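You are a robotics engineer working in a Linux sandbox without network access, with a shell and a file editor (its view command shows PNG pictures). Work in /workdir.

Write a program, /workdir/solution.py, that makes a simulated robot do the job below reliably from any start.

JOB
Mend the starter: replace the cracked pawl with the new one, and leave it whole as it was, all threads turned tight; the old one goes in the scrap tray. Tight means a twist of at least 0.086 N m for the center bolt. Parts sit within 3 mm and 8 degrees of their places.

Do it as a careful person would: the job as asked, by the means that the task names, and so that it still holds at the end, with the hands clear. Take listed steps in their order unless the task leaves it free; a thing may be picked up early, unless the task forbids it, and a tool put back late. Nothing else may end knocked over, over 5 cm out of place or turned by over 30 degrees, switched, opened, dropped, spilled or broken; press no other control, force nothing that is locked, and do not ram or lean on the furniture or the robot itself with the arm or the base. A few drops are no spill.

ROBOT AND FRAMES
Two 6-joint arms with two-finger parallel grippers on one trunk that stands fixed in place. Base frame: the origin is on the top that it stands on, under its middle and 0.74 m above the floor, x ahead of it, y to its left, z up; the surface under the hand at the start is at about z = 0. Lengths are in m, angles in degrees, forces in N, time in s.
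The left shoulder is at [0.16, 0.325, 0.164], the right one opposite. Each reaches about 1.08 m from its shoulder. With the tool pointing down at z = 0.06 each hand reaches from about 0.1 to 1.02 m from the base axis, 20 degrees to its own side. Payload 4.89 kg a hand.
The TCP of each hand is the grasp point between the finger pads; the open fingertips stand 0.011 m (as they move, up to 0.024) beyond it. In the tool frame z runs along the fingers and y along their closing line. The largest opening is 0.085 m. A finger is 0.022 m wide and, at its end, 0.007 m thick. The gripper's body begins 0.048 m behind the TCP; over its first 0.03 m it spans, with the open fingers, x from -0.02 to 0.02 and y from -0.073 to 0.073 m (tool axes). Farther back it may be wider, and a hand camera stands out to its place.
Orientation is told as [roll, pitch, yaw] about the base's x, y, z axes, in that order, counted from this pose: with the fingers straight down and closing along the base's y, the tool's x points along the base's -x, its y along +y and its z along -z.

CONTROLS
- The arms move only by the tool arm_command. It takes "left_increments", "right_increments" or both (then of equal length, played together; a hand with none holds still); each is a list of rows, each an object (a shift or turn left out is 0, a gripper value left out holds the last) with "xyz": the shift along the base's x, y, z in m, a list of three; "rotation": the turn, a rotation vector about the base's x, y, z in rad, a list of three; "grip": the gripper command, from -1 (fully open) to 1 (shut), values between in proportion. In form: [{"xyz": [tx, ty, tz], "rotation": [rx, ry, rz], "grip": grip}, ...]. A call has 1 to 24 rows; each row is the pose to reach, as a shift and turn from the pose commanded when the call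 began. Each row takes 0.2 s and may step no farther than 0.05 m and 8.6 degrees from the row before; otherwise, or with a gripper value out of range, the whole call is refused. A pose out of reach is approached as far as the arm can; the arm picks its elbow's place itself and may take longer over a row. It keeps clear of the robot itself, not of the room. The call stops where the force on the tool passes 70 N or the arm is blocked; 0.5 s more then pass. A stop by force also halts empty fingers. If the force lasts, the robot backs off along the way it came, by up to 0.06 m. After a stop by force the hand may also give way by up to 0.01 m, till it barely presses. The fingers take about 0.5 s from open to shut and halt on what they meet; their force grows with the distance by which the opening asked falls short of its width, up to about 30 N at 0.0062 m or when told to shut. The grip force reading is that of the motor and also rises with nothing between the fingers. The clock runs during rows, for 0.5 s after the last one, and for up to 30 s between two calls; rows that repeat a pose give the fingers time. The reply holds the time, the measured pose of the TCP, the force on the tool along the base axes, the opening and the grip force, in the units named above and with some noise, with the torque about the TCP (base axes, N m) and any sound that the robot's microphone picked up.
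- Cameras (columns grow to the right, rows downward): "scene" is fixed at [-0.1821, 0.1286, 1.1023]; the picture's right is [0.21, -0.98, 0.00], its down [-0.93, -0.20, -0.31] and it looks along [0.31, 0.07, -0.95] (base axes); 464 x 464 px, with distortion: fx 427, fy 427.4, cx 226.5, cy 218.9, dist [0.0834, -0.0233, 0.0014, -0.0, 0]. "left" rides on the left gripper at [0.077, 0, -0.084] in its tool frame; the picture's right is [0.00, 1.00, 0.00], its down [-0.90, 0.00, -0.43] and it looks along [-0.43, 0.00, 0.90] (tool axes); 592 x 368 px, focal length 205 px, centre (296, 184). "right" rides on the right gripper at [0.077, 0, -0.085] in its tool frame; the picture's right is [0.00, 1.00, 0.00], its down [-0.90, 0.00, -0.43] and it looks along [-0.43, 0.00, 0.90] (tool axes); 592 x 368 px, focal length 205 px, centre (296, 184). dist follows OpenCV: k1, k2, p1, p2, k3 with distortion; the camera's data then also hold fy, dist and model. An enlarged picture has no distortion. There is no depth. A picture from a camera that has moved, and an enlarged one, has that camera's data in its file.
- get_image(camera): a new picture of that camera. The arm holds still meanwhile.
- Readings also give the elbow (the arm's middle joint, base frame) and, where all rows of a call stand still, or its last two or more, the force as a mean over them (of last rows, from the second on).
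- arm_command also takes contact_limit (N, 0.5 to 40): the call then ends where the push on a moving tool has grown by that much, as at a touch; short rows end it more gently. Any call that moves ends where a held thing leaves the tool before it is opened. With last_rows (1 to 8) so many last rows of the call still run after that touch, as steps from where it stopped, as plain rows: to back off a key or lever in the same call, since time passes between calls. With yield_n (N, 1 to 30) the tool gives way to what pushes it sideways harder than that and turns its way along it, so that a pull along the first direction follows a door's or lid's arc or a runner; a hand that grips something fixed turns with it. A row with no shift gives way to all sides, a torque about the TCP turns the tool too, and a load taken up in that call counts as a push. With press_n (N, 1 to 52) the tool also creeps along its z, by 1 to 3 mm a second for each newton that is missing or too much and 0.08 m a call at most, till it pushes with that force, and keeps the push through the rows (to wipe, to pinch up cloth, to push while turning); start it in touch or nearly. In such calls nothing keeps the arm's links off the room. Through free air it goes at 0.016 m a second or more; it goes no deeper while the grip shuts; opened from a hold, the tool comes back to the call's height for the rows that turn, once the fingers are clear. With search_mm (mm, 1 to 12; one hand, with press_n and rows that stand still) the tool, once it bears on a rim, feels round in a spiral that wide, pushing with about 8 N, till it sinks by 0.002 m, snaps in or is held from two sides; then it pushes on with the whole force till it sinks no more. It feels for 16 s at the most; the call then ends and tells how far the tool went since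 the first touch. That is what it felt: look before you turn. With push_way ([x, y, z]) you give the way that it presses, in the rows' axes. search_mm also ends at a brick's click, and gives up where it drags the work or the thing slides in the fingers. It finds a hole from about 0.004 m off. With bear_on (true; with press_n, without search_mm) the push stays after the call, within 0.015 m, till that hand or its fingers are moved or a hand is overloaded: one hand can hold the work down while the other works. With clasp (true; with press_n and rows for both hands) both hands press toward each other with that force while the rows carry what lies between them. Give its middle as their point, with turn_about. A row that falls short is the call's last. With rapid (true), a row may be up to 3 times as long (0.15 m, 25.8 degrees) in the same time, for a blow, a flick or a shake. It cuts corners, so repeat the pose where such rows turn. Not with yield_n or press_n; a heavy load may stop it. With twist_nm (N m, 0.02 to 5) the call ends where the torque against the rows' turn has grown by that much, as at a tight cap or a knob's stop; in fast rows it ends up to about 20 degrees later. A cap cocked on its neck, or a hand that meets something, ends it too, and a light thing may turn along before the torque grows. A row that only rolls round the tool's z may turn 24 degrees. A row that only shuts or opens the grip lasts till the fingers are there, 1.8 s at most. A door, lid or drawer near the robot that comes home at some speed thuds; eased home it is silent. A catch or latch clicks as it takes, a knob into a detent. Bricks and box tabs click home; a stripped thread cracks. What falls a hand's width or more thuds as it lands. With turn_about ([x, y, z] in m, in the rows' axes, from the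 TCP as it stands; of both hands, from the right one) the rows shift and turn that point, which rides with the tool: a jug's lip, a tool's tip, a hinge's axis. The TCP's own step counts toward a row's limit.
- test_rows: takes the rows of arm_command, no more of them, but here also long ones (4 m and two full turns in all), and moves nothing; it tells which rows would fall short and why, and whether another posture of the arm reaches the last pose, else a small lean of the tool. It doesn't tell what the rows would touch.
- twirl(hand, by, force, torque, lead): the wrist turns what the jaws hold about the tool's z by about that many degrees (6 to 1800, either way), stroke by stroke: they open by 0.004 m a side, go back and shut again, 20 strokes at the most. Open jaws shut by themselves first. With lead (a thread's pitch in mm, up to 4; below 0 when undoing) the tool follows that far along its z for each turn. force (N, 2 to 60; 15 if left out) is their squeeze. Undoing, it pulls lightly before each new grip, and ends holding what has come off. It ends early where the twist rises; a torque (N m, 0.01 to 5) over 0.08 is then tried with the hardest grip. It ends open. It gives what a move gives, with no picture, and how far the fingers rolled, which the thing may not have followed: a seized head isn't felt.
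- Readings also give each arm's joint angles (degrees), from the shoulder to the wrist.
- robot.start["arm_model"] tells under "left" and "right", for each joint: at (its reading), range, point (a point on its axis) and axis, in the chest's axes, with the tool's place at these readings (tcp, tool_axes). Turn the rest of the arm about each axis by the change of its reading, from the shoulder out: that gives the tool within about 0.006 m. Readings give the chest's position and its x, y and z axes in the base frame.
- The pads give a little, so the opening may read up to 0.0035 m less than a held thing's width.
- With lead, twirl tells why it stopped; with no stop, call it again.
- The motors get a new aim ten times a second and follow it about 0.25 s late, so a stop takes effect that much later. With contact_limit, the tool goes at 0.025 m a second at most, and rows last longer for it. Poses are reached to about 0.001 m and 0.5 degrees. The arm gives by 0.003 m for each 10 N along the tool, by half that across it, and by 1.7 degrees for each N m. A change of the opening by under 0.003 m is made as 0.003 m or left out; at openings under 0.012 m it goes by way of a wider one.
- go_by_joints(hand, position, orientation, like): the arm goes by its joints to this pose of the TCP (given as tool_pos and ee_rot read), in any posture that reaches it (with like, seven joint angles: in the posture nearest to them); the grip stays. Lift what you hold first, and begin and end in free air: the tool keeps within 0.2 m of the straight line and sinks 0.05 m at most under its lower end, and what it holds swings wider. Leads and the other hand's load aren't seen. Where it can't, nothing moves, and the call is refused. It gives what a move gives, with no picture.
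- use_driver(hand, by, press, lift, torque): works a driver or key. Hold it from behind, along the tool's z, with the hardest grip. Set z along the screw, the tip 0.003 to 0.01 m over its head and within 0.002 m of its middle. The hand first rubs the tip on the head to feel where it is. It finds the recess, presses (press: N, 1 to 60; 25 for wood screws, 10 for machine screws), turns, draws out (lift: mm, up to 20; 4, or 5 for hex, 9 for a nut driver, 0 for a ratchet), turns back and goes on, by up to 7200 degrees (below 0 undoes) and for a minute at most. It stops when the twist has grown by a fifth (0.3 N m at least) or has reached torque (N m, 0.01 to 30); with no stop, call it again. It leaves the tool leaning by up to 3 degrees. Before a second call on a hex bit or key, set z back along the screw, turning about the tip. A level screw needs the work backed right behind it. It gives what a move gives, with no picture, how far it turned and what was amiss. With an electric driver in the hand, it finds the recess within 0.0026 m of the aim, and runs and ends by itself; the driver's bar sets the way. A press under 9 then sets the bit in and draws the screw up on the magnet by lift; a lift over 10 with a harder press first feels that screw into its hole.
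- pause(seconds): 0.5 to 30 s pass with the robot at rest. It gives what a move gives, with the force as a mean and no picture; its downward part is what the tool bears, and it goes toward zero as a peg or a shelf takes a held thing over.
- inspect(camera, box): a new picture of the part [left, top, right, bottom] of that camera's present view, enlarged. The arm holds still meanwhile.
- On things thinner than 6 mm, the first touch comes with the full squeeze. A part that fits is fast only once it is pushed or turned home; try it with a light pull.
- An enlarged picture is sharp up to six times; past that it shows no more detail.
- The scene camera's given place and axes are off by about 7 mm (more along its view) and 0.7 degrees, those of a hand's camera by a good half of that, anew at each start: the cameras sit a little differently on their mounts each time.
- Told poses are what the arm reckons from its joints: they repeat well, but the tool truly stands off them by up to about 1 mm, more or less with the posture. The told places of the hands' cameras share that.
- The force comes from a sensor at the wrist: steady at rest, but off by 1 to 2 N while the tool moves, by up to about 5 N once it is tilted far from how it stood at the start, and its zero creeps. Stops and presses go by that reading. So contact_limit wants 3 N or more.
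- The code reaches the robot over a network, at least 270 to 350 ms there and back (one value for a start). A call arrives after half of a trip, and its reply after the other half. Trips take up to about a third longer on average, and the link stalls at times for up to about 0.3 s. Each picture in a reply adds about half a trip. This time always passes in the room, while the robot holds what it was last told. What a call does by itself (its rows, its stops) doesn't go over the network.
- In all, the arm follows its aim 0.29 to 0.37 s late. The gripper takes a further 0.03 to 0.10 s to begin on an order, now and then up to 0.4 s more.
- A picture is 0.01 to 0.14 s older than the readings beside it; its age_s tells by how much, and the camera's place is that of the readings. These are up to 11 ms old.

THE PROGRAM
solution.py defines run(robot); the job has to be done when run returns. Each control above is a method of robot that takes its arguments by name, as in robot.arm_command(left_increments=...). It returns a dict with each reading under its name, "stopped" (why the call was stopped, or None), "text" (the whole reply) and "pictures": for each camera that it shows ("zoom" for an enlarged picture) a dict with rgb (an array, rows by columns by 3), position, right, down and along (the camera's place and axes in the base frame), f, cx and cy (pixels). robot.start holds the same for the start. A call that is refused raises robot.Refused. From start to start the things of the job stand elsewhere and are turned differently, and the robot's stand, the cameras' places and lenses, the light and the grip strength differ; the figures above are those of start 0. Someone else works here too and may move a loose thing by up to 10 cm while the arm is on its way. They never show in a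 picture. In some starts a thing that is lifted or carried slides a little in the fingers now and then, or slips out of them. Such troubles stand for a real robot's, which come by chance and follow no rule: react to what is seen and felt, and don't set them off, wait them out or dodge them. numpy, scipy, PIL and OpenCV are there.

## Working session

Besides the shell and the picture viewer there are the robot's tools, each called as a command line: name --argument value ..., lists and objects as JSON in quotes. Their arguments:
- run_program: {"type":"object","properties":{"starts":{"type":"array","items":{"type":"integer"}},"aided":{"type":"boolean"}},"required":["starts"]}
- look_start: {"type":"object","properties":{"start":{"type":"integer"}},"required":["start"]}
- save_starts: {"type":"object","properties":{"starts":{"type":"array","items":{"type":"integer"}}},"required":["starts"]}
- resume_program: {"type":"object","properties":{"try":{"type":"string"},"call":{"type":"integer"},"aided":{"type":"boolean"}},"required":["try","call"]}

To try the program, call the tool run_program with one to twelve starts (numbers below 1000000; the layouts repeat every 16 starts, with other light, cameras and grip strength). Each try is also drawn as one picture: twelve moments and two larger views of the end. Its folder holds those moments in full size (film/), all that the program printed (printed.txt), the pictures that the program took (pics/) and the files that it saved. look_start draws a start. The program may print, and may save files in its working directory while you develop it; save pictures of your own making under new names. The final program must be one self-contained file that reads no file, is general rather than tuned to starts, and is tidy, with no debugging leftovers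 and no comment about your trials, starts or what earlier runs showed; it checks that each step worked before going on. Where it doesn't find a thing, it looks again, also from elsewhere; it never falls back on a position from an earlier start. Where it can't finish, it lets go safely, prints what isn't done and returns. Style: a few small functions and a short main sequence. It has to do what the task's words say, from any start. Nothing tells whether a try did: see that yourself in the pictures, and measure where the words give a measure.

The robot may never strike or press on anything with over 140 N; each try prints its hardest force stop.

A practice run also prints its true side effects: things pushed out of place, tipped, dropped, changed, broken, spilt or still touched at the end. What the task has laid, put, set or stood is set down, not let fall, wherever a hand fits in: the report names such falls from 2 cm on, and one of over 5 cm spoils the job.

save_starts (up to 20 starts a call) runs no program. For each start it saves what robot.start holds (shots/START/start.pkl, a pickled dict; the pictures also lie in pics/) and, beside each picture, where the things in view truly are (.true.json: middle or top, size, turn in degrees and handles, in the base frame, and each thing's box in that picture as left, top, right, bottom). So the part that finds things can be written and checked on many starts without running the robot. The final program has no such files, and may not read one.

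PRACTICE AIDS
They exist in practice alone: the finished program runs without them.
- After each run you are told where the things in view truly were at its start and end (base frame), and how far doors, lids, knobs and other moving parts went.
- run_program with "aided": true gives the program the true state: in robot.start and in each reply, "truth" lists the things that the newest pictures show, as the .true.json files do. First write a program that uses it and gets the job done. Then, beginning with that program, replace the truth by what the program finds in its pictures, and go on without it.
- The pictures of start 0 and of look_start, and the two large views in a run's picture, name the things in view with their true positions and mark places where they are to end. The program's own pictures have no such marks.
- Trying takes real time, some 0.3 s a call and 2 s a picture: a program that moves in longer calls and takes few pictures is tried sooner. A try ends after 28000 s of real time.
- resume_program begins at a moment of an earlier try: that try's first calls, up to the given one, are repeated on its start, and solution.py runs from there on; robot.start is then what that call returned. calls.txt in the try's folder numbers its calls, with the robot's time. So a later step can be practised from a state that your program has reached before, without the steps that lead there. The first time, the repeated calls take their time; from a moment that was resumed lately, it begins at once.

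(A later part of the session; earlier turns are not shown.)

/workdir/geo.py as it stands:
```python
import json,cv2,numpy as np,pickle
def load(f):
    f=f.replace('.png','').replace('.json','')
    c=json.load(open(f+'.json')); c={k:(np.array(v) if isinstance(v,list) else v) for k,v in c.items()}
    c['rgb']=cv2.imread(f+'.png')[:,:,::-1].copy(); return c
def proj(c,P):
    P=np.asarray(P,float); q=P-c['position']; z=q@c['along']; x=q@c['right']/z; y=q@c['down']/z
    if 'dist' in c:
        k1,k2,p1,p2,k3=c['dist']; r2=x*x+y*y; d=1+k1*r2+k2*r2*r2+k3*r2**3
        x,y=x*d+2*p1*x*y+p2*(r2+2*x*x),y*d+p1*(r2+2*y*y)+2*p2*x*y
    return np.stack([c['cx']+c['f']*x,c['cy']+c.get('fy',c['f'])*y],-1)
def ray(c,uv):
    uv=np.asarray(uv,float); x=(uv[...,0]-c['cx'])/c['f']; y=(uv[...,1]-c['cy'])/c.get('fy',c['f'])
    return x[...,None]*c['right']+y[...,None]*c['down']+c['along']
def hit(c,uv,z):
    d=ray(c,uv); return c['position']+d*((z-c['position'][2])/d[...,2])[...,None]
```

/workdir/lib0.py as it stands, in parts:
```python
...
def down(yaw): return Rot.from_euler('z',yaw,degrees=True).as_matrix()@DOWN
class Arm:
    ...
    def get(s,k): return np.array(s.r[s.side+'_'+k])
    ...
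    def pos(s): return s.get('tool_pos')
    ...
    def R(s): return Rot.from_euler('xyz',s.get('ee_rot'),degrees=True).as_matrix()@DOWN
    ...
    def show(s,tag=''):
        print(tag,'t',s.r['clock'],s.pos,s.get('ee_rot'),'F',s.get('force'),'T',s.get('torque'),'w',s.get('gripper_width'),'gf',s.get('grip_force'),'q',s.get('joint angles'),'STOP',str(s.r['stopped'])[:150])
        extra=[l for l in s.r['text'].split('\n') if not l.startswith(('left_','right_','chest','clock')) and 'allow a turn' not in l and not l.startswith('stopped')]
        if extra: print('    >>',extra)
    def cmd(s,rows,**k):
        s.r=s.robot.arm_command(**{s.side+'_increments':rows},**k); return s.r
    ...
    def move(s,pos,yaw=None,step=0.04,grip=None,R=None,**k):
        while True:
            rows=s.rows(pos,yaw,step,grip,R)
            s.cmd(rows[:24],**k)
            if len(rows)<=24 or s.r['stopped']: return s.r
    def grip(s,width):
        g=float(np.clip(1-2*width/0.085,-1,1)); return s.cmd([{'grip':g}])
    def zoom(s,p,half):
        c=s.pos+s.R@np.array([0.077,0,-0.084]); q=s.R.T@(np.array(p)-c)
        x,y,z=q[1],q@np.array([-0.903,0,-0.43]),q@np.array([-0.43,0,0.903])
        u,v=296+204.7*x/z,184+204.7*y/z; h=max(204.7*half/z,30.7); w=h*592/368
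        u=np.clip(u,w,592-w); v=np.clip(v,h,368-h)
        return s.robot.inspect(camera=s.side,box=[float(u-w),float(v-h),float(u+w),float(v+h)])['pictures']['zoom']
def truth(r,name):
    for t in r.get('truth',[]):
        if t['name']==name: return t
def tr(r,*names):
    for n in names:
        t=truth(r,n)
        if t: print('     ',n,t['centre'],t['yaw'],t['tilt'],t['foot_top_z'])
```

View /workdir/m.png

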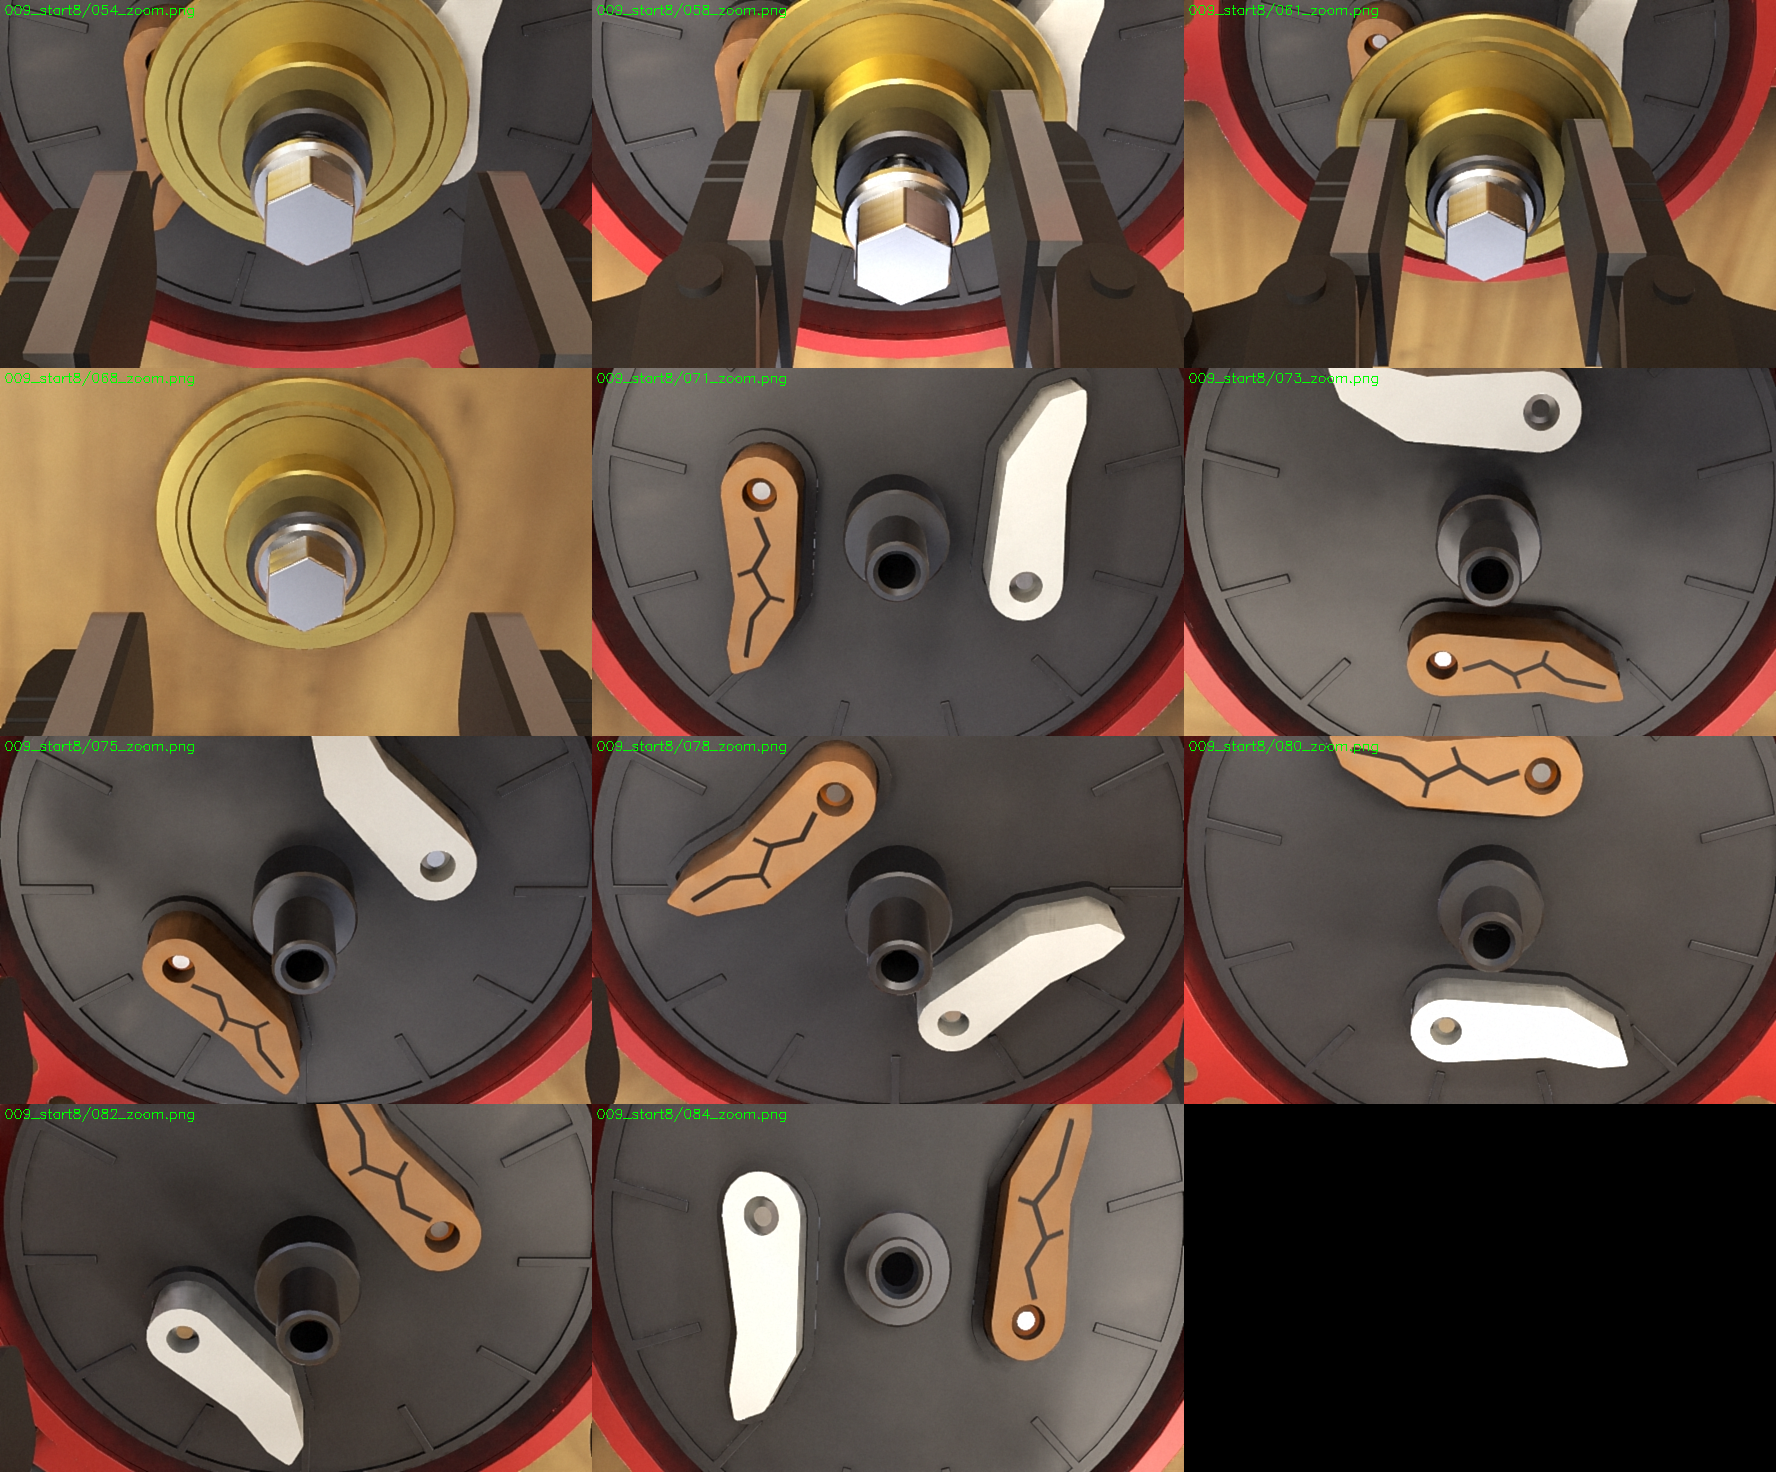

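```bash
cd /workdir; cat >> geo.py <<'E'
from scipy.spatial.transform import Rotation as Rot
from scipy.optimize import least_squares
def fix(c,m):
    c=dict(c); R=np.stack([c['right'],c['down'],c['along']],1); u,_,v=np.linalg.svd(R); R=u@v
    c['position']=c['position']+R@m[:3]; R=R@Rot.from_rotvec(m[3:6]).as_matrix()
    c['right'],c['down'],c['along']=R.T; return c
def rect(c,cen,z,half,s,yaw=0):
    g=np.arange(-half,half,s)+s/2; U,V=np.meshgrid(g,-g); a=np.radians(yaw)
    P=np.stack([cen[0]+U*np.cos(a)-V*np.sin(a),cen[1]+U*np.sin(a)+V*np.cos(a),0*U+z],-1)
    uv=proj(c,P).astype(np.float32)-0.5
    return cv2.remap(c['rgb'][:,:,::-1].copy(),uv[...,0],uv[...,1],cv2.INTER_CUBIC)
def grid(im,half,s,step=0.005):
    im=im.copy()
    for t in np.arange(-np.floor(half/step)*step,half,step):
        k=int(round((t+half)/s)); col=(0,255,0) if abs(t)<1e-9 else (0,160,0)
        o=im.copy(); cv2.line(o,(k,0),(k,im.shape[0]),col,1); cv2.line(o,(0,k),(im.shape[1],k),col,1); im=cv2.addWeighted(im,0.6,o,0.4,0)
    return im
E
cat > t1.py <<'E'
from geo import *
obs={'071':[(305,202),(167,125),(433,219)],'073':[(306,210),(258,296),(357,44)],'075':[(304,230),(178,232),(437,130)],'078':[(308,230),(243,62),(361,287)],'080':[(307,207),(357,38),(262,294)],'082':[(308,232),(443,134),(182,234)],'084':[(306,165),(436,218),(169,111)]}
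V={k:load(f'runs/009_start8/pics/{k}_zoom') for k in obs}
def res(p):
    P=np.array([[p[6],p[7],p[8]],[p[9],p[10],0.038],[p[11],p[12],0.038]])
    return np.concatenate([(proj(fix(V[k],p[:6]),P)-(np.array(o)+0.5)).ravel() for k,o in obs.items()]+[p[3:6]/0.007,p[:3]/0.004])
r=least_squares(res,np.r_[np.zeros(6),0.156,0.021,0.054,0.13,0.03,0.18,0.01],x_scale=1e-3); p=r.x
print(p.round(4),r.fun.std())
np.save('mount8.npy',p[:6])
cen=p[6:8]; print((p[9:11]+p[11:13])/2, np.linalg.norm(p[9:11]-p[11:13])/2, np.degrees(np.arctan2(*(p[11:13]-p[9:11])[::-1])))
a=rect(fix(V['084'],p[:6]),cen,0.038,0.04,0.0001,-83); b=rect(fix(V['071'],p[:6]),cen,0.038,0.04,0.0001,-83)
cv2.imwrite('m.png',np.hstack([grid(a,0.04,0.0001),grid(b,0.04,0.0001)]))
E
python3 t1.py
```

```text
[-0.001   0.0023  0.0056  0.0056 -0.0043 -0.      0.1554  0.0213  0.0535
  0.1296  0.0275  0.181   0.0153] 1.026670239041948
[0.15529188 0.02141316] 0.026392558704706175 -13.382844793930458
```

View /workdir/m.png

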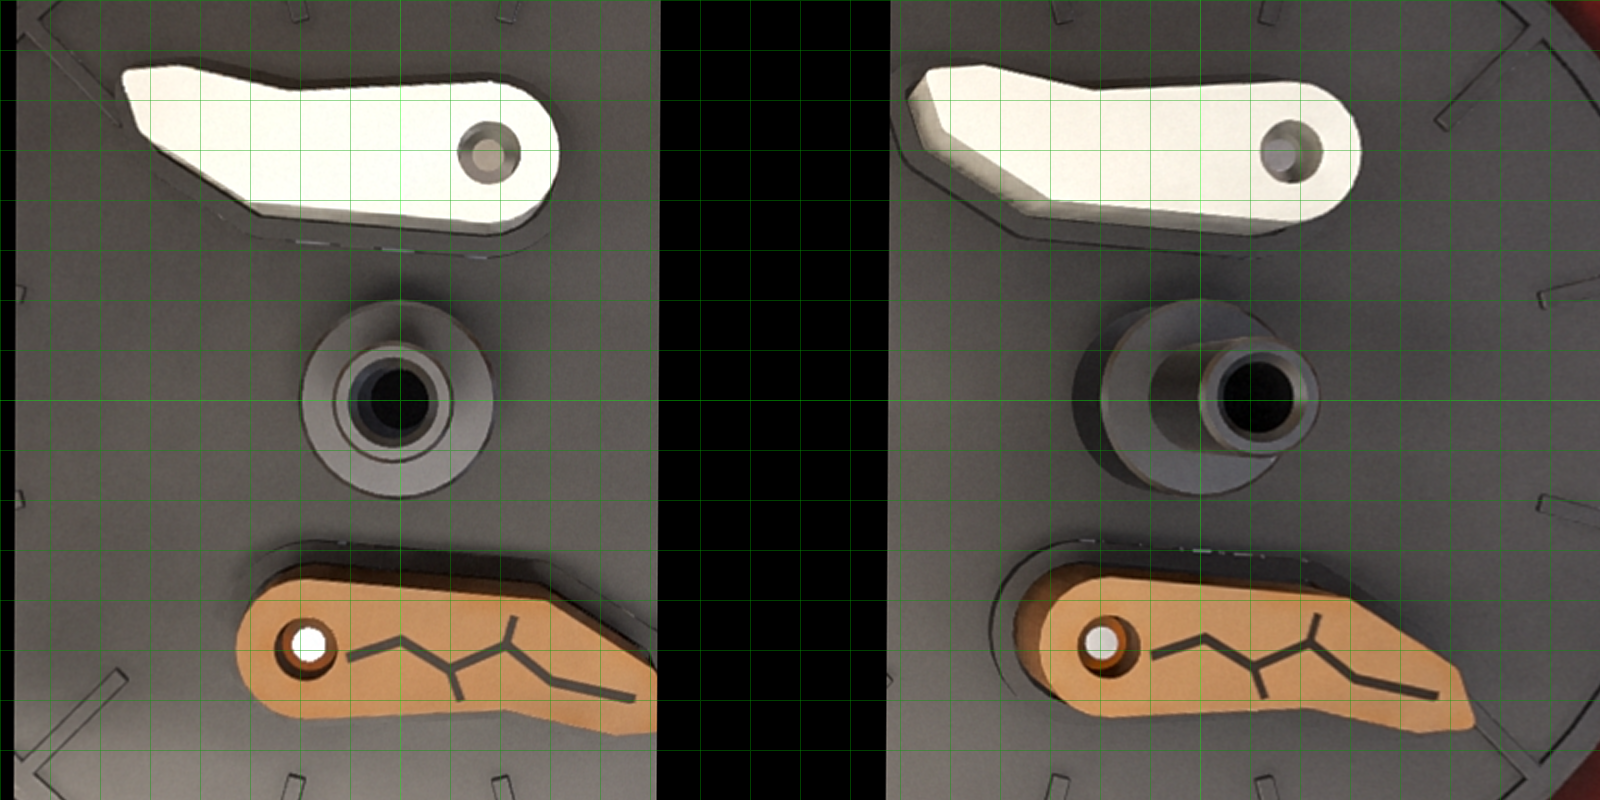

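```bash
cd /workdir; grep -n "" runs/009_start8/calls.txt | tail -22 | head -8; cat > e1.py <<'E'
N=('center bolt','spacer washer','friction plate','recoil starter')
def run(robot):
    a=Arm(robot,'left'); c=np.array([0.1554,0.0213,0])
    a.move([0.2,0.16,0.09],-83,grip=-0.1); a.move([0.2001,0.1602,0.0285],-83,step=0.01); a.move([0.2001,0.1602,0.0285],-83)
    a.cmd([{'grip':1}]); a.move([0.2,0.16,0.09],step=0.01); a.move(c+[0,0,0.09],step=0.02)
    a.move(c+[0,0,0.086],-83); a.move(c+[0,0,0.086],-83); a.show(); tr(a.r,*N)
    a.move(c+[0,0,0.062],step=0.002,contact_limit=5); a.show('seat'); tr(a.r,*N)
    a.grip(0.04); a.move(c+[0,0,0.0905],-85); a.move(c+[0,0,0.0905],-85); tr(a.r,*N)
    a.move(c+[0,0,0.0905],35,grip=0.4); a.move(c+[0,0,0.0905],35)
    for i in range(4):
        a.r=robot.twirl(hand='left',by=900,lead=1.0,force=30,torque=0.15); a.show('twirl'); tr(a.r,N[0],N[3])
        if a.r['stopped']: break
    a.zoom(c+[0,0,0.06],0.03)
    a.cmd([{'grip':1}]); a.r=robot.pause(seconds=2); a.show('held')
    for i in range(6):
        a.cmd([{'rotation':[0,0,-np.radians(1.5)]}]*6); print(a.get('ee_rot'),a.get('torque'),truth(a.r,N[0])['yaw'],truth(a.r,N[3])['yaw'])
E
cat lib0.py e1.py > solution.py
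```

```text
47:47 261.0 s inspect
48:48 264.2 s arm_command
49:49 266.4 s arm_command
50:50 268.4 s arm_command
51:51 269.8 s arm_command
52:52 271.8 s arm_command
53:53 272.1 s inspect
54:54 274.1 s arm_command
```

resume_program --try "runs/009_start8" --call 68 --aided true

```text
start 8: the program ran to its end; ended at 493 s after 26 calls; force stops 0; side effects: rs bolt is still touched; picture: runs/010_start8/film.png
truly, at the start (base frame, m): recoil starter middle [0.173, 0.022, 0.027], turned -84.0 degrees; new pawl middle [0.136, -0.173, 0.006], turned -123.0 degrees; starter pawl middle [0.182, 0.029, 0.032], turned 96.0 degrees; friction plate middle [0.157, 0.021, 0.044], turned -84.0 degrees; spacer washer middle [0.157, 0.021, 0.054], turned -84.0 degrees; center bolt middle [0.157, 0.021, 0.053], turned -84.0 degrees; cracked pawl middle [0.132, 0.013, 0.032], turned -84.0 degrees; scrap top [0.009, -0.192, 0.004], turned -89.0 degrees; recoil starter leaflet middle [0.432, 0.106, 0.133], turned -88.0 degrees
truly, at the end (base frame, m): recoil starter middle [0.172, 0.021, 0.027], turned -103.0 degrees; new pawl middle [0.136, -0.173, 0.006], turned -123.0 degrees; starter pawl middle [0.183, 0.024, 0.032], turned 77.0 degrees; friction plate middle [0.156, 0.025, 0.044], turned -103.0 degrees; spacer washer middle [0.156, 0.025, 0.054], turned -105.0 degrees; center bolt middle [0.156, 0.024, 0.053], turned 70.0 degrees; cracked pawl middle [0.13, 0.025, 0.032], turned -103.0 degrees; scrap top [0.009, -0.192, 0.004], turned -89.0 degrees; scrap tray middle [0.009, -0.192, 0.015], turned -89.0 degrees; recoil starter leaflet middle [0.432, 0.106, 0.133], turned -88.0 degrees
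] -83.0 0 [0.056, 0.068]
      recoil starter [0.173, 0.023, 0.027] -83.0 0 [0.0, 0.054]
seat t 314.7 [0.1558 0.0209 0.0819] [  0.2  -0.1 -83. ] F [-0.4  0.2 -1.3] T [-0.03 -0.07  0.02] w 0.0299 gf 42.9 q [ 57.5  -0.2   0.  132.7 132.7  90.1 -25.5] STOP stopped in row 5 (left hand): the force on the tool changed by as much as was asked; the commanded pose now lies on the row's line, as far along as th
      center bolt [0.157, 0.022, 0.068] 95.0 0 [0.054, 0.082]
      spacer washer [0.156, 0.022, 0.069] -83.0 0 [0.065, 0.072]
      friction plate [0.156, 0.022, 0.059] -83.0 0 [0.053, 0.065]
      recoil starter [0.173, 0.023, 0.027] -83.0 0 [0.0, 0.054]
      center bolt [0.156, 0.021, 0.059] 95.0 0 [0.045, 0.073]
      spacer washer [0.156, 0.022, 0.054] -84.0 0 [0.05, 0.057]
      friction plate [0.156, 0.022, 0.044] -83.0 0 [0.038, 0.05]
      recoil starter [0.173, 0.023, 0.027] -83.0 0 [0.0, 0.054]
twirl t 376.8 [0.155  0.0223 0.0883] [   0.2    1.1 -145.2] F [-0.1  0.2  0. ] T [-0.01 -0.02  0.04] w 0.0196 gf 0.1 q [ 58.1  -1.    0.  132.3 131.5  91.1 -87. ] STOP None
    >> ['fingers rolled: 900.0', 'strokes: 6']
      center bolt [0.156, 0.023, 0.057] -85.0 0 [0.043, 0.071]
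      recoil starter [0.172, 0.024, 0.027] -84.0 0 [0.0, 0.054]
twirl t 438.6 [0.1558 0.024  0.0865] [   0.8    1.5 -145.1] F [-0.3  0.2  0.1] T [-0.02 -0.02  0.03] w 0.0196 gf 0.1 q [ 58.2  -1.    0.  133.  132.7  91.6 -86.9] STOP None
    >> ['fingers rolled: 900.0', 'strokes: 6']
      center bolt [0.156, 0.024, 0.054] 95.0 0 [0.04, 0.068]
      recoil starter [0.172, 0.025, 0.027] -85.0 0 [0.0, 0.054]
twirl t 475.1 [0.1556 0.0234 0.0845] [   1.5    0.5 -102.5] F [-0.5  0.4 -0.2] T [-0.05 -0.07  0.02] w 0.0196 gf 0.1 q [ 58.2  -0.7   0.  133.  133.   91.5 -44.3] STOP the twist at the wrist rose to the torque asked for
    >> ['fingers rolled: 364.0', 'strokes: 4']
      center bolt [0.156, 0.024, 0.053] 77.0 0 [0.039, 0.067]
      recoil starter [0.173, 0.022, 0.027] -98.0 0 [0.0, 0.054]
held t 479.9 [0.1555 0.0237 0.0846] [   1.4    0.6 -102.5] F [-1.1  1.5  0.4] T [ 0.   -0.02  0.01] w 0.0133 gf 42.6 q [ 58.1  -0.8   0.  133.  132.8  91.4 -44.4] STOP None
[   1.3    0.5 -103.9] [-0.03 -0.01  0.07] 76.0 -99.0
[   1.5    0.6 -105.6] [0.01 0.02 0.07] 75.0 -99.0
[   1.4    0.6 -107. ] [ 0.03 -0.02  0.1 ] 74.0 -100.0
[   1.3    0.6 -108.5] [ 0.02 -0.04  0.08] 72.0 -101.0
[   1.5    0.7 -110. ] [-0.03 -0.01  0.11] 71.0 -102.0
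[   1.4    0.7 -111.4] [-0.01 -0.02  0.1 ] 70.0 -103.0
```

```bash
cd /workdir; grep twirl runs/010_start8/calls.txt; cat > e1.py <<'E'
N=('center bolt','spacer washer','friction plate','recoil starter')
def run(robot):
    a=Arm(robot,'left')
    a.move([0.1558,0.0237,0.0846],-103); a.r=robot.pause(seconds=3); a.show('free')
    a.cmd([{'grip':1}]); a.r=robot.pause(seconds=2); a.show('held')
    a.cmd([{'xyz':[0,0,0]}]*12,press_n=20); a.show('press')
    for i in range(16):
        a.cmd([{'rotation':[0,0,-np.radians(3)]}]*10,press_n=20); print(a.pos,a.get('ee_rot'),a.get('force'),a.get('torque'),a.get('gripper_width'),truth(a.r,N[0])['yaw'],truth(a.r,N[3])['yaw'],a.r['stopped'],[l for l in a.r['text'].split('\n') if not l.startswith(('left','right','chest','clock'))])
    print(a.r['text'])
E
cat lib0.py e1.py > solution.py
```

```text
31 101.5 s twirl
33 163.1 s twirl
35 224.8 s twirl
37 243.1 s twirl
83 376.8 s twirl
84 438.6 s twirl
85 475.1 s twirl
```

resume_program --try "runs/010_start8" --call 85 --aided true

```text
start 8: the program ran to its end; ended at 536 s after 21 calls; force stops 0; side effects: rs bolt is still touched; picture: runs/011_start8/film.png
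truly, at the start (base frame, m): recoil starter middle [0.173, 0.022, 0.027], turned -84.0 degrees; new pawl middle [0.136, -0.173, 0.006], turned -123.0 degrees; starter pawl middle [0.182, 0.029, 0.032], turned 96.0 degrees; friction plate middle [0.157, 0.021, 0.044], turned -84.0 degrees; spacer washer middle [0.157, 0.021, 0.054], turned -84.0 degrees; center bolt middle [0.157, 0.021, 0.053], turned -84.0 degrees; cracked pawl middle [0.132, 0.013, 0.032], turned -84.0 degrees; scrap top [0.009, -0.192, 0.004], turned -89.0 degrees; recoil starter leaflet middle [0.432, 0.106, 0.133], turned -88.0 degrees
truly, at the end (base frame, m): recoil starter middle [0.173, 0.021, 0.027], turned -99.0 degrees; new pawl middle [0.136, -0.173, 0.006], turned -123.0 degrees; starter pawl middle [0.183, 0.025, 0.032], turned 81.0 degrees; friction plate middle [0.157, 0.024, 0.044], turned -101.0 degrees; spacer washer middle [0.157, 0.024, 0.054], turned -106.0 degrees; center bolt middle [0.157, 0.024, 0.053], turned 49.0 degrees; cracked pawl middle [0.13, 0.022, 0.032], turned -99.0 degrees; scrap top [0.009, -0.192, 0.004], turned -89.0 degrees; scrap tray middle [0.009, -0.192, 0.015], turned -89.0 degrees; recoil starter leaflet middle [0.432, 0.106, 0.133], turned -88.0 degrees
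000e-01 -1.091e+02] [-3.7  2.  21.7] [ 0.08 -0.02  0.11] 0.0133 73.0 -99.0 None []
[0.1561 0.0232 0.0839] [   0.2   -0.4 -112. ] [-4.   2.2 21.8] [ 0.04 -0.02  0.14] 0.0133 70.0 -99.0 None []
[0.1559 0.023  0.084 ] [ 1.000e-01 -1.000e-01 -1.149e+02] [-3.3  1.5 19. ] [ 0.04 -0.03  0.1 ] 0.0133 67.0 -99.0 None []
[0.1559 0.0231 0.0838] [   0.2   -0.2 -117.7] [-3.1  1.4 18.8] [0.01 0.03 0.15] 0.0133 65.0 -99.0 None []
[0.1559 0.0231 0.0836] [   0.2   -0.2 -120.9] [-3.2  1.6 19.2] [0.02 0.02 0.19] 0.0133 63.0 -99.0 None []
[0.1561 0.0231 0.0834] [ 1.000e-01 -1.000e-01 -1.238e+02] [-3.5  1.9 21.6] [0.03 0.03 0.17] 0.0136 60.0 -99.0 None []
[0.1562 0.0232 0.0833] [   0.3   -0.2 -126.8] [-3.2  1.  19. ] [0.13 0.01 0.17] 0.0136 58.0 -99.0 None []
[0.1562 0.0232 0.0832] [   0.2    0.  -130. ] [-3.9  2.7 21.4] [-0.05 -0.04  0.14] 0.0136 56.0 -99.0 None []
[0.1562 0.0233 0.0831] [   0.3   -0.2 -132.8] [-3.5  1.7 19.1] [ 0.02 -0.05  0.15] 0.0136 54.0 -99.0 None []
[0.1562 0.0232 0.0831] [ 2.000e-01 -1.000e-01 -1.358e+02] [-4.   2.6 22.6] [0.07 0.   0.18] 0.0139 53.0 -99.0 None []
[0.1562 0.0233 0.083 ] [ 5.000e-01  1.000e-01 -1.387e+02] [ 0.1  4.7 19.5] [ 0.07 -0.1   0.17] 0.0139 52.0 -99.0 None []
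[0.1563 0.0232 0.083 ] [ 2.000e-01 -1.000e-01 -1.419e+02] [-3.   1.5 18.8] [0.06 0.01 0.17] 0.0145 51.0 -99.0 None []
[0.1562 0.0232 0.0829] [ 4.000e-01 -1.000e-01 -1.447e+02] [-3.   1.5 18.9] [0.03 0.05 0.13] 0.0145 50.0 -99.0 None []
[0.1562 0.0232 0.0829] [ 3.00e-01 -1.00e-01 -1.48e+02] [-3.5  1.7 19.4] [ 0.04 -0.02  0.13] 0.0148 50.0 -99.0 None []
[0.1563 0.0231 0.0825] [   0.4   -0.2 -150.8] [-3.3  1.3 18.8] [0.06 0.04 0.17] 0.0148 49.0 -99.0 None []
clock: 535.6
left_tool_pos: [0.1563, 0.0231, 0.0825]
left_ee_rot: [0.4, -0.2, -150.8]
left_force: [-3.3, 1.3, 18.8]
left_mean force: [-3.41, 1.43, 19.68]
left_torque: [0.06, 0.04, 0.17]
left_gripper_width: 0.0148
left_grip_force: 43.0
left_joint angles: [57.1, -0.7, 0.0, 133.2, 132.9, 89.8, -93.7]
left_elbow: [0.0509, 0.4213, 0.589]
right_tool_pos: [0.4077, -0.2442, 0.3439]
right_ee_rot: [0.0, 0.0, -0.1]
right_force: [0.0, 0.2, -0.3]
right_mean force: [0.33, 0.0, -0.36]
right_torque: [-0.03, 0.01, 0.0]
right_gripper_width: 0.0852
right_grip_force: 0.0
right_joint angles: [6.7, -17.2, 0.0, 104.9, 87.6, 90.0, 6.8]
right_elbow: [-0.0658, -0.4279, 0.57]
left joints allow a turn about the tool's z of: [80.0, -270.0]
chest position: [-0.0002, -0.0002, 0.164]
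chest axes: [[1.0, 0.0, 0.0001], [0.0, 1.0, 0.0], [-0.0001, 0.0, 1.0]]
```

```bash
cd /workdir; d=$(ls -d runs/* | tail -1); echo $d; head -12 $d/printed.txt | cut -c1-330
```

```text
runs/011_start8
free t 480.2 [0.156  0.0234 0.0844] [ 1.000e-01 -3.000e-01 -1.031e+02] F [-0.3  0.3  0.2] T [-0.04 -0.05  0.01] w 0.0196 gf 0.1 q [ 57.1  -0.9   0.  133.  132.3  89.8 -46. ] STOP None
held t 484.4 [0.1561 0.0234 0.0845] [ 1.000e-01 -3.000e-01 -1.031e+02] F [ 0.5 -0.1  0.1] T [-0.04 -0.04  0.02] w 0.0128 gf 42.8 q [ 57.1  -0.9   0.  133.  132.4  89.8 -46. ] STOP None
press t 487.8 [0.1561 0.0233 0.0844] [ 1.000e-01 -3.000e-01 -1.031e+02] F [-2.5  4.9 19.9] T [0.05 0.04 0.03] w 0.0128 gf 42.5 q [ 57.1  -0.9   0.  133.  132.4  89.9 -46. ] STOP None
[0.1561 0.0232 0.0843] [ 1.000e-01 -3.000e-01 -1.061e+02] [-3.1  4.7 19.3] [ 0.04 -0.03  0.09] 0.0133 75.0 -99.0 None []
[0.1561 0.0231 0.0841] [ 1.000e-01 -2.000e-01 -1.091e+02] [-3.7  2.  21.7] [ 0.08 -0.02  0.11] 0.0133 73.0 -99.0 None []
[0.1561 0.0232 0.0839] [   0.2   -0.4 -112. ] [-4.   2.2 21.8] [ 0.04 -0.02  0.14] 0.0133 70.0 -99.0 None []
[0.1559 0.023  0.084 ] [ 1.000e-01 -1.000e-01 -1.149e+02] [-3.3  1.5 19. ] [ 0.04 -0.03  0.1 ] 0.0133 67.0 -99.0 None []
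[0.1559 0.0231 0.0838] [   0.2   -0.2 -117.7] [-3.1  1.4 18.8] [0.01 0.03 0.15] 0.0133 65.0 -99.0 None []
[0.1559 0.0231 0.0836] [   0.2   -0.2 -120.9] [-3.2  1.6 19.2] [0.02 0.02 0.19] 0.0133 63.0 -99.0 None []
[0.1561 0.0231 0.0834] [ 1.000e-01 -1.000e-01 -1.238e+02] [-3.5  1.9 21.6] [0.03 0.03 0.17] 0.0136 60.0 -99.0 None []
[0.1562 0.0232 0.0833] [   0.3   -0.2 -126.8] [-3.2  1.  19. ] [0.13 0.01 0.17] 0.0136 58.0 -99.0 None []
[0.1562 0.0232 0.0832] [   0.2    0.  -130. ] [-3.9  2.7 21.4] [-0.05 -0.04  0.14] 0.0136 56.0 -99.0 None []
```

```bash
cd /workdir; cat > e1.py <<'E'
N=('center bolt','spacer washer','friction plate','recoil starter')
def run(robot):
    t=truth(robot.start,'center bolt'); b=np.array(t['centre']); b[2]=0
    s=1; o=Arm(robot,'right'); a=Arm(robot,'left')
    o.move([0.3,o.pos[1],0.36],0); o.move([0.33,-0.62,0.36],-30); o.move([0.15,-0.9,0.36],-90); o.move([-0.1,-0.9,0.36],-120); o.show()
    a.move([0.3,0,0.36],0); a.move([0.22,-0.05,0.3],-60); a.move([0.2,-0.12,0.15],-89); a.move(b+[0,0,0.11],-89,grip=0.4)
    a.move(b+[0,0,0.0845],-89); a.move(b+[0,0,0.0845],-89)
    def tq(n=8):
        v=[]
        for i in range(n): a.r=robot.pause(seconds=0.5); v.append(a.get('torque')[2])
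        return round(np.mean(v),3),round(np.std(v),3)
    print('free',tq(16))
    a.cmd([{'grip':1}]); a.show('held')
    a.cmd([{'xyz':[0,0,0]}]*12,press_n=20,bear_on=True); a.show('press'); print(tq())
    for i in range(12):
        a.cmd([{'rotation':[0,0,-np.radians(4)]}]*6,press_n=20 if i<8 else 45,bear_on=True); print(a.pos[2],a.yaw,a.get('force'),tq(),a.get('gripper_width'),truth(a.r,N[0])['yaw'],truth(a.r,N[3])['yaw'],a.r['stopped'])
    a.zoom(b+[0,0,0.06],0.02)
E
cat lib0.py e1.py > solution.py
```

```text
(no output)
```

run_program --starts '[19]' --aided true

```text
start 19: the program ran to its end; ended at 214 s after 145 calls; force stops 0; side effects: rs washer is still touched; rs bolt is still touched; picture: runs/012_start19/film.png
truly, at the start (base frame, m): recoil starter middle [0.058, -0.179, 0.027], turned 91.0 degrees; new pawl middle [0.116, -0.036, 0.006], turned 61.0 degrees; starter pawl middle [0.049, -0.185, 0.032], turned -89.0 degrees; friction plate middle [0.074, -0.179, 0.044], turned 91.0 degrees; spacer washer middle [0.074, -0.179, 0.054], turned 91.0 degrees; center bolt middle [0.074, -0.179, 0.053], turned 91.0 degrees; cracked pawl middle [0.1, -0.173, 0.032], turned 91.0 degrees; scrap top [0.015, 0.17, 0.004], turned 90.0 degrees
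truly, at the end (base frame, m): recoil starter middle [0.059, -0.181, 0.027], turned 91.0 degrees; new pawl middle [0.116, -0.036, 0.006], turned 61.0 degrees; starter pawl middle [0.05, -0.187, 0.032], turned -89.0 degrees; friction plate middle [0.076, -0.181, 0.044], turned 91.0 degrees; spacer washer middle [0.076, -0.181, 0.054], turned 91.0 degrees; center bolt middle [0.076, -0.181, 0.053], turned 75.0 degrees; cracked pawl middle [0.101, -0.175, 0.032], turned 91.0 degrees; scrap top [0.015, 0.17, 0.004], turned 90.0 degrees; recoil starter leaflet middle [-0.18, -0.23, 0.133], turned 88.0 degrees; scrap tray middle [0.015, 0.17, 0.015], turned 90.0 degrees
 t 9.2 [-0.0993 -0.9004  0.3604] [ 1.000e-01 -2.000e-01 -1.197e+02] F [-0.6  0.   0.1] T [ 0.03 -0.07 -0.01] w 0.0853 gf 0.2 q [-123.7   -0.6    0.    88.7   88.3   89.9   -4. ] STOP None
free (np.float64(0.013), np.float64(0.007))
held t 43.3 [ 0.0742 -0.1795  0.0848] [  0.2  -0.1 -89. ] F [1.2 1.  0.4] T [-0.02  0.09  0.01] w 0.0127 gf 19.9 q [ 75.8  22.9   0.  102.8 125.9  90.2 -13.2] STOP None
press t 46.7 [ 0.0741 -0.1801  0.0832] [  0.4  -0.2 -89. ] F [ 2.1  4.7 18.7] T [0.18 0.03 0.02] w 0.0127 gf 19.7 q [ 75.9  23.1   0.  102.9 126.3  90.3 -13.1] STOP None
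(np.float64(0.02), np.float64(0.007))
0.0831 -92.7 [-1.1  2.8 18.8] (np.float64(0.051), np.float64(0.006)) 0.0133 88.0 91.0 None
0.083 -96.7 [-1.3  3.2 18.3] (np.float64(0.05), np.float64(0.014)) 0.0133 85.0 91.0 None
0.0829 -100.8 [ 0.6  2.  20.1] (np.float64(0.029), np.float64(0.009)) 0.0133 82.0 91.0 None
0.0829 -104.6 [ 0.3 -0.2 19.8] (np.float64(0.085), np.float64(0.017)) 0.0133 79.0 91.0 None
0.0829 -108.7 [-1.8 -0.2 17.6] (np.float64(0.079), np.float64(0.009)) 0.0135 76.0 91.0 None
0.0829 -112.4 [-2.1  0.1 20.3] (np.float64(0.091), np.float64(0.009)) 0.014 76.0 91.0 None
0.0828 -116.7 [-0.4 -0.2 19.8] (np.float64(0.068), np.float64(0.011)) 0.0143 76.0 91.0 None
0.0827 -120.5 [-2.3  0.  20.6] (np.float64(0.082), np.float64(0.011)) 0.0143 75.0 91.0 None
0.0824 -124.7 [-3.4  7.3 44.3] (np.float64(0.064), np.float64(0.019)) 0.0148 75.0 91.0 None
0.0822 -128.8 [-4.6  5.4 45.7] (np.float64(0.075), np.float64(0.016)) 0.0148 75.0 91.0 None
0.0819 -132.9 [-4.5  5.1 45.1] (np.float64(0.049), np.float64(0.015)) 0.0156 75.0 91.0 None
0.0818 -136.8 [-5.5  1.9 44.7] (np.float64(0.048), np.float64(0.026)) 0.0161 75.0 91.0 None
```

```bash
cd /workdir; grep -m1 -n pause runs/012_start19/calls.txt; cat > e1.py <<'E'
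N=('center bolt','spacer washer','friction plate','recoil starter')
def run(robot):
    a=Arm(robot,'left'); b=np.array([0.074,-0.179,0])
    def line(tag=''): print(tag,a.pos[2],round(a.yaw,1),a.get('force'),a.get('torque')[2],a.get('gripper_width'),'bolt',truth(a.r,N[0])['yaw'],truth(a.r,N[3])['yaw'],str(a.r['stopped'])[:60])
    a.r=robot.twirl(hand='left',by=90,lead=1.0,force=30,torque=0.12); line('twirl'); print(a.r['text'][-120:])
    a.move(b+[0,0,0.1],-60); a.cmd([{'grip':1}]); c=np.array(truth(a.r,N[0])['centre']); c[2]=0
    a.move(c+[0,0,0.094],-60); a.move(c+[0,0,0.088],-60,step=0.002,contact_limit=4); line('touch')
    for P in (20,35,50):
        a.cmd([{'xyz':[0,0,0]}]*14,press_n=P,bear_on=True); line('press')
        for i in range(4):
            a.cmd([{'rotation':[0,0,-np.radians(2*k)]} for k in range(1,6)],press_n=P,bear_on=True); line()
E
cat lib0.py e1.py > solution.py
```

```text
11:11 21.7 s pause
```

resume_program --try "runs/012_start19" --call 11 --aided true

```text
start 19: the program ran to its end; ended at 75 s after 20 calls; force stops 0; side effects: rs bolt is still touched; picture: runs/013_start19/film.png
truly, at the start (base frame, m): recoil starter middle [0.058, -0.179, 0.027], turned 91.0 degrees; new pawl middle [0.116, -0.036, 0.006], turned 61.0 degrees; starter pawl middle [0.049, -0.185, 0.032], turned -89.0 degrees; friction plate middle [0.074, -0.179, 0.044], turned 91.0 degrees; spacer washer middle [0.074, -0.179, 0.054], turned 91.0 degrees; center bolt middle [0.074, -0.179, 0.053], turned 91.0 degrees; cracked pawl middle [0.1, -0.173, 0.032], turned 91.0 degrees; scrap top [0.015, 0.17, 0.004], turned 90.0 degrees
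truly, at the end (base frame, m): recoil starter middle [0.058, -0.179, 0.027], turned 88.0 degrees; new pawl middle [0.116, -0.036, 0.006], turned 61.0 degrees; friction plate middle [0.075, -0.18, 0.044], turned 88.0 degrees; cracked pawl middle [0.101, -0.175, 0.032], turned 88.0 degrees; scrap top [0.015, 0.17, 0.004], turned 90.0 degrees; recoil starter leaflet middle [-0.18, -0.23, 0.133], turned 88.0 degrees; scrap tray middle [0.015, 0.17, 0.015], turned 90.0 degrees
twirl 0.0848 -95.2 [ 0.6  0.3 -0.6] 0.01 0.0203 bolt 83.0 88.0 the twist at the wrist rose to the torque asked for
 1.0, 0.0], [0.0, 0.0, 1.0]]
fingers rolled: 1.0
strokes: 2
stopped: the twist at the wrist rose to the torque asked for
touch 0.0912 -59.9 [ 0.1 -0.4  0.4] 0.02 0.0 bolt 83.0 88.0 stopped in row 4 (left hand): the force on the tool changed 
press 0.0911 -59.9 [-0.9  5.3 19.2] 0.03 0.0 bolt 83.0 88.0 None
 0.0911 -69.8 [-1.4  3.8 20.9] 0.13 0.0 bolt 81.0 88.0 None
 0.0913 -79.7 [-2.4  3.5 20.7] 0.13 0.0 bolt 81.0 88.0 None
 0.0912 -90.0 [-4.7  3.4 21. ] 0.13 0.0 bolt 81.0 88.0 None
 0.0912 -99.9 [-4.6  3.6 21.1] 0.12 0.0 bolt 80.0 88.0 None
press 0.0911 -99.9 [-5.1  7.2 35. ] 0.09 0.0 bolt 80.0 88.0 None
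 0.0911 -109.7 [-5.2  7.7 34.4] 0.21 0.0 bolt 75.0 88.0 None
 0.0911 -119.8 [-6.3  5.3 34.1] 0.22 0.0 bolt 74.0 88.0 None
 0.0911 -129.8 [-6.   4.5 34.1] 0.21 0.0 bolt 73.0 88.0 None
 0.0911 -139.5 [-6.2  4.5 33.9] 0.2 0.0 bolt 73.0 88.0 None
press 0.091 -139.6 [-7.   9.2 48.2] 0.15 0.0 bolt 72.0 88.0 None
 0.091 -149.6 [-7.3  8.9 47.9] 0.29 0.0 bolt 69.0 88.0 None
 0.091 -159.5 [-6.8  6.3 49.5] 0.31 0.0 bolt 69.0 88.0 None
 0.091 -169.7 [-7.8  7.1 49.6] 0.31 0.0 bolt 69.0 88.0 None
 0.0911 -179.5 [-4.9  5.7 49.3] 0.3 0.0 bolt 69.0 88.0 None
```

```bash
cd /workdir; sed -n 26,30p runs/004_start8/calls.txt; cat > e1.py <<'E'
N=('center bolt','spacer washer','friction plate','recoil starter')
def run(robot):
    a=Arm(robot,'left'); b=np.array([0.1567,0.0210,0])
    def rel(): return (truth(a.r,N[0])['yaw']-truth(a.r,N[3])['yaw']+180)%360-180
    def jaws(sign,n,tag):
        robot.get_image(camera='left'); a.r=robot.pause(seconds=0.5)
        y=(truth(a.r,N[0])['yaw']+84+30)%60-30-84
        a.move(b+[0,0,0.1],y,grip=0.4); a.move(b+[0,0,0.0848],y); a.move(b+[0,0,0.0848],y)
        z=np.mean([robot.pause(seconds=0.5)['left_torque'][2] for i in range(8)])
        a.cmd([{'grip':1}]); a.cmd([{'xyz':[0,0,0]}]*5,press_n=5); out=[]
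        for i in range(n):
            a.cmd([{'rotation':[0,0,-sign*np.radians(k)]} for k in (1,2)],press_n=5); out.append(f"{rel():.0f}:{a.get('torque')[2]-z:.2f}")
        print(tag,'zero',round(z,3),' '.join(out),'w',a.get('gripper_width'),'starter',truth(a.r,N[3])['yaw'],'washer',truth(a.r,N[1])['yaw'])
        a.grip(0.025); print('released',rel())
    def top(P):
        a.move(b+[0,0,0.1],-30); a.cmd([{'grip':1}]); a.move(b+[0,0,0.093],-30); a.move(b+[0,0,0.088],-30,step=0.002,contact_limit=4)
        a.cmd([{'xyz':[0,0,0]}]*14,press_n=P,bear_on=True); out=[]
        for i in range(6):
            a.cmd([{'rotation':[0,0,-np.radians(3*k)]} for k in range(1,6)],press_n=P,bear_on=True); out.append(f"{rel():.0f}:{a.get('torque')[2]:.2f}")
        print('top',P,' '.join(out)); a.move(b+[0,0,0.1]); print('released',rel(),[l for l in a.r['text'].split('\n') if 'sound' in l])
    jaws(1,5,'on'); jaws(-1,6,'off')
    top(35); jaws(1,5,'on'); top(50); jaws(1,20,'on'); jaws(-1,25,'off')
E
cat lib0.py e1.py > solution.py
```

```text
26 44.9 s arm_command
27 46.0 s arm_command
28 46.4 s inspect
29 47.9 s arm_command
30 48.3 s inspect
```

resume_program --try "runs/004_start8" --call 27 --aided true

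```text
start 8: the program ran to its end; ended at 288 s after 165 calls; force stops 0; side effects: none; picture: runs/014_start8/film.png
truly, at the start (base frame, m): recoil starter middle [0.173, 0.022, 0.027], turned -84.0 degrees; new pawl middle [0.136, -0.173, 0.006], turned -123.0 degrees; starter pawl middle [0.182, 0.029, 0.032], turned 96.0 degrees; friction plate middle [0.157, 0.021, 0.044], turned -84.0 degrees; spacer washer middle [0.157, 0.021, 0.054], turned -84.0 degrees; center bolt middle [0.157, 0.021, 0.053], turned -84.0 degrees; cracked pawl middle [0.132, 0.013, 0.032], turned -84.0 degrees; scrap top [0.009, -0.192, 0.004], turned -89.0 degrees; recoil starter leaflet middle [0.432, 0.106, 0.133], turned -88.0 degrees
truly, at the end (base frame, m): recoil starter middle [0.173, 0.019, 0.027], turned -97.0 degrees; new pawl middle [0.136, -0.173, 0.006], turned -123.0 degrees; starter pawl middle [0.182, 0.023, 0.032], turned 83.0 degrees; friction plate middle [0.156, 0.021, 0.044], turned -97.0 degrees; spacer washer middle [0.156, 0.021, 0.054], turned -97.0 degrees; center bolt middle [0.156, 0.021, 0.053], turned -99.0 degrees; cracked pawl middle [0.13, 0.018, 0.032], turned -97.0 degrees; scrap top [0.009, -0.192, 0.004], turned -89.0 degrees; scrap tray middle [0.009, -0.192, 0.015], turned -89.0 degrees; recoil starter leaflet middle [0.432, 0.106, 0.133], turned -88.0 degrees
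on zero 0.021 -1:0.11 -3:0.14 -5:0.18 -7:0.18 -9:0.17 w 0.0133 starter -84.0 washer -84.0
released -9.0
off zero 0.001 -8:-0.15 -6:-0.11 -4:-0.10 -2:-0.09 0:-0.08 3:-0.05 w 0.0133 starter -84.0 washer -84.0
released 3.0
top 35 -11:0.20 -14:0.21 -15:0.24 -16:0.23 -16:0.21 -17:0.22
released -17.0 []
on zero 0.03 -18:0.13 -19:0.16 -21:0.14 -22:0.16 -24:0.17 w 0.0133 starter -85.0 washer -85.0
released -24.0
top 50 -24:0.30 -24:0.31 -25:0.31 -25:0.31 -25:0.33 -25:0.31
released -24.0 []
on zero 0.034 -25:0.16 -26:0.20 -27:0.21 -27:0.24 -27:0.19 -28:0.25 -28:0.19 -29:0.18 -30:0.21 -30:0.23 -30:0.17 -30:0.18 -31:0.24 -32:0.25 -31:0.18 -32:0.21 -33:0.20 -32:0.22 -34:0.23 -33:0.19 w 0.0133 starter -113.0 washer -113.0
released -34.0
off zero 0.028 -33:-0.19 -33:-0.21 -33:-0.24 -32:-0.19 -31:-0.23 -31:-0.18 -30:-0.18 -30:-0.23 -29:-0.19 -29:-0.23 -28:-0.17 -27:-0.22 -27:-0.20 -25:-0.20 -22:-0.18 -20:-0.17 -18:-0.15 -16:-0.16 -14:-0.15 -12:-0.23 -11:-0.20 -9:-0.17 -6:-0.18 -4:-0.15 -2:-0.16 w 0.0133 starter -97.0 washer -97.0
released -2.0
```

```bash
cd /workdir; cat > e1.py <<'E'
def run(robot):
    a=Arm(robot,'left'); o=Arm(robot,'right'); b=np.array([0.157,0.021,0])
    o.move([0.3,-0.3,0.33],0); o.move([0.3,-0.62,0.33],-30)
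    a.move([0.25,0.1,0.3],0)
    for yaw,z,off in [(0,0.2,0.06),(-90,0.13,0.02),(-180,0.13,0.02),(-45,0.12,0.0),(-135,0.12,0)]:
        a.move(b+[0,0,z]+off*np.array([np.cos(np.radians(yaw)),np.sin(np.radians(yaw)),0]),yaw)
        a.zoom(b+[0.01,0,0.03],0.095)
    a.move([0.15,-0.15,0.2],-150); a.zoom([0.009,-0.192,0.02],0.08)
    a.move([0.2,0,0.3],-180); robot.get_image(camera='left')
    a.move([0.2,0,0.3],-90); a.move([0.2,0,0.3],0); robot.get_image(camera='left')
    a.move([0.2,0.1,0.2],-90)
    o.move([0.25,-0.4,0.25],90); o.move([0.2,-0.15,0.07],90); o.grip(0.045); o.show()
    a.r=o.r
    a.move([0.2,0.06,0.11],R=Rot.from_euler('x',-35,degrees=True).as_matrix()@down(-90)); a.show()
    a.zoom([0.2,-0.15,0.09],0.06)
E
cat lib0.py e1.py > solution.py
```

```text
(no output)
```

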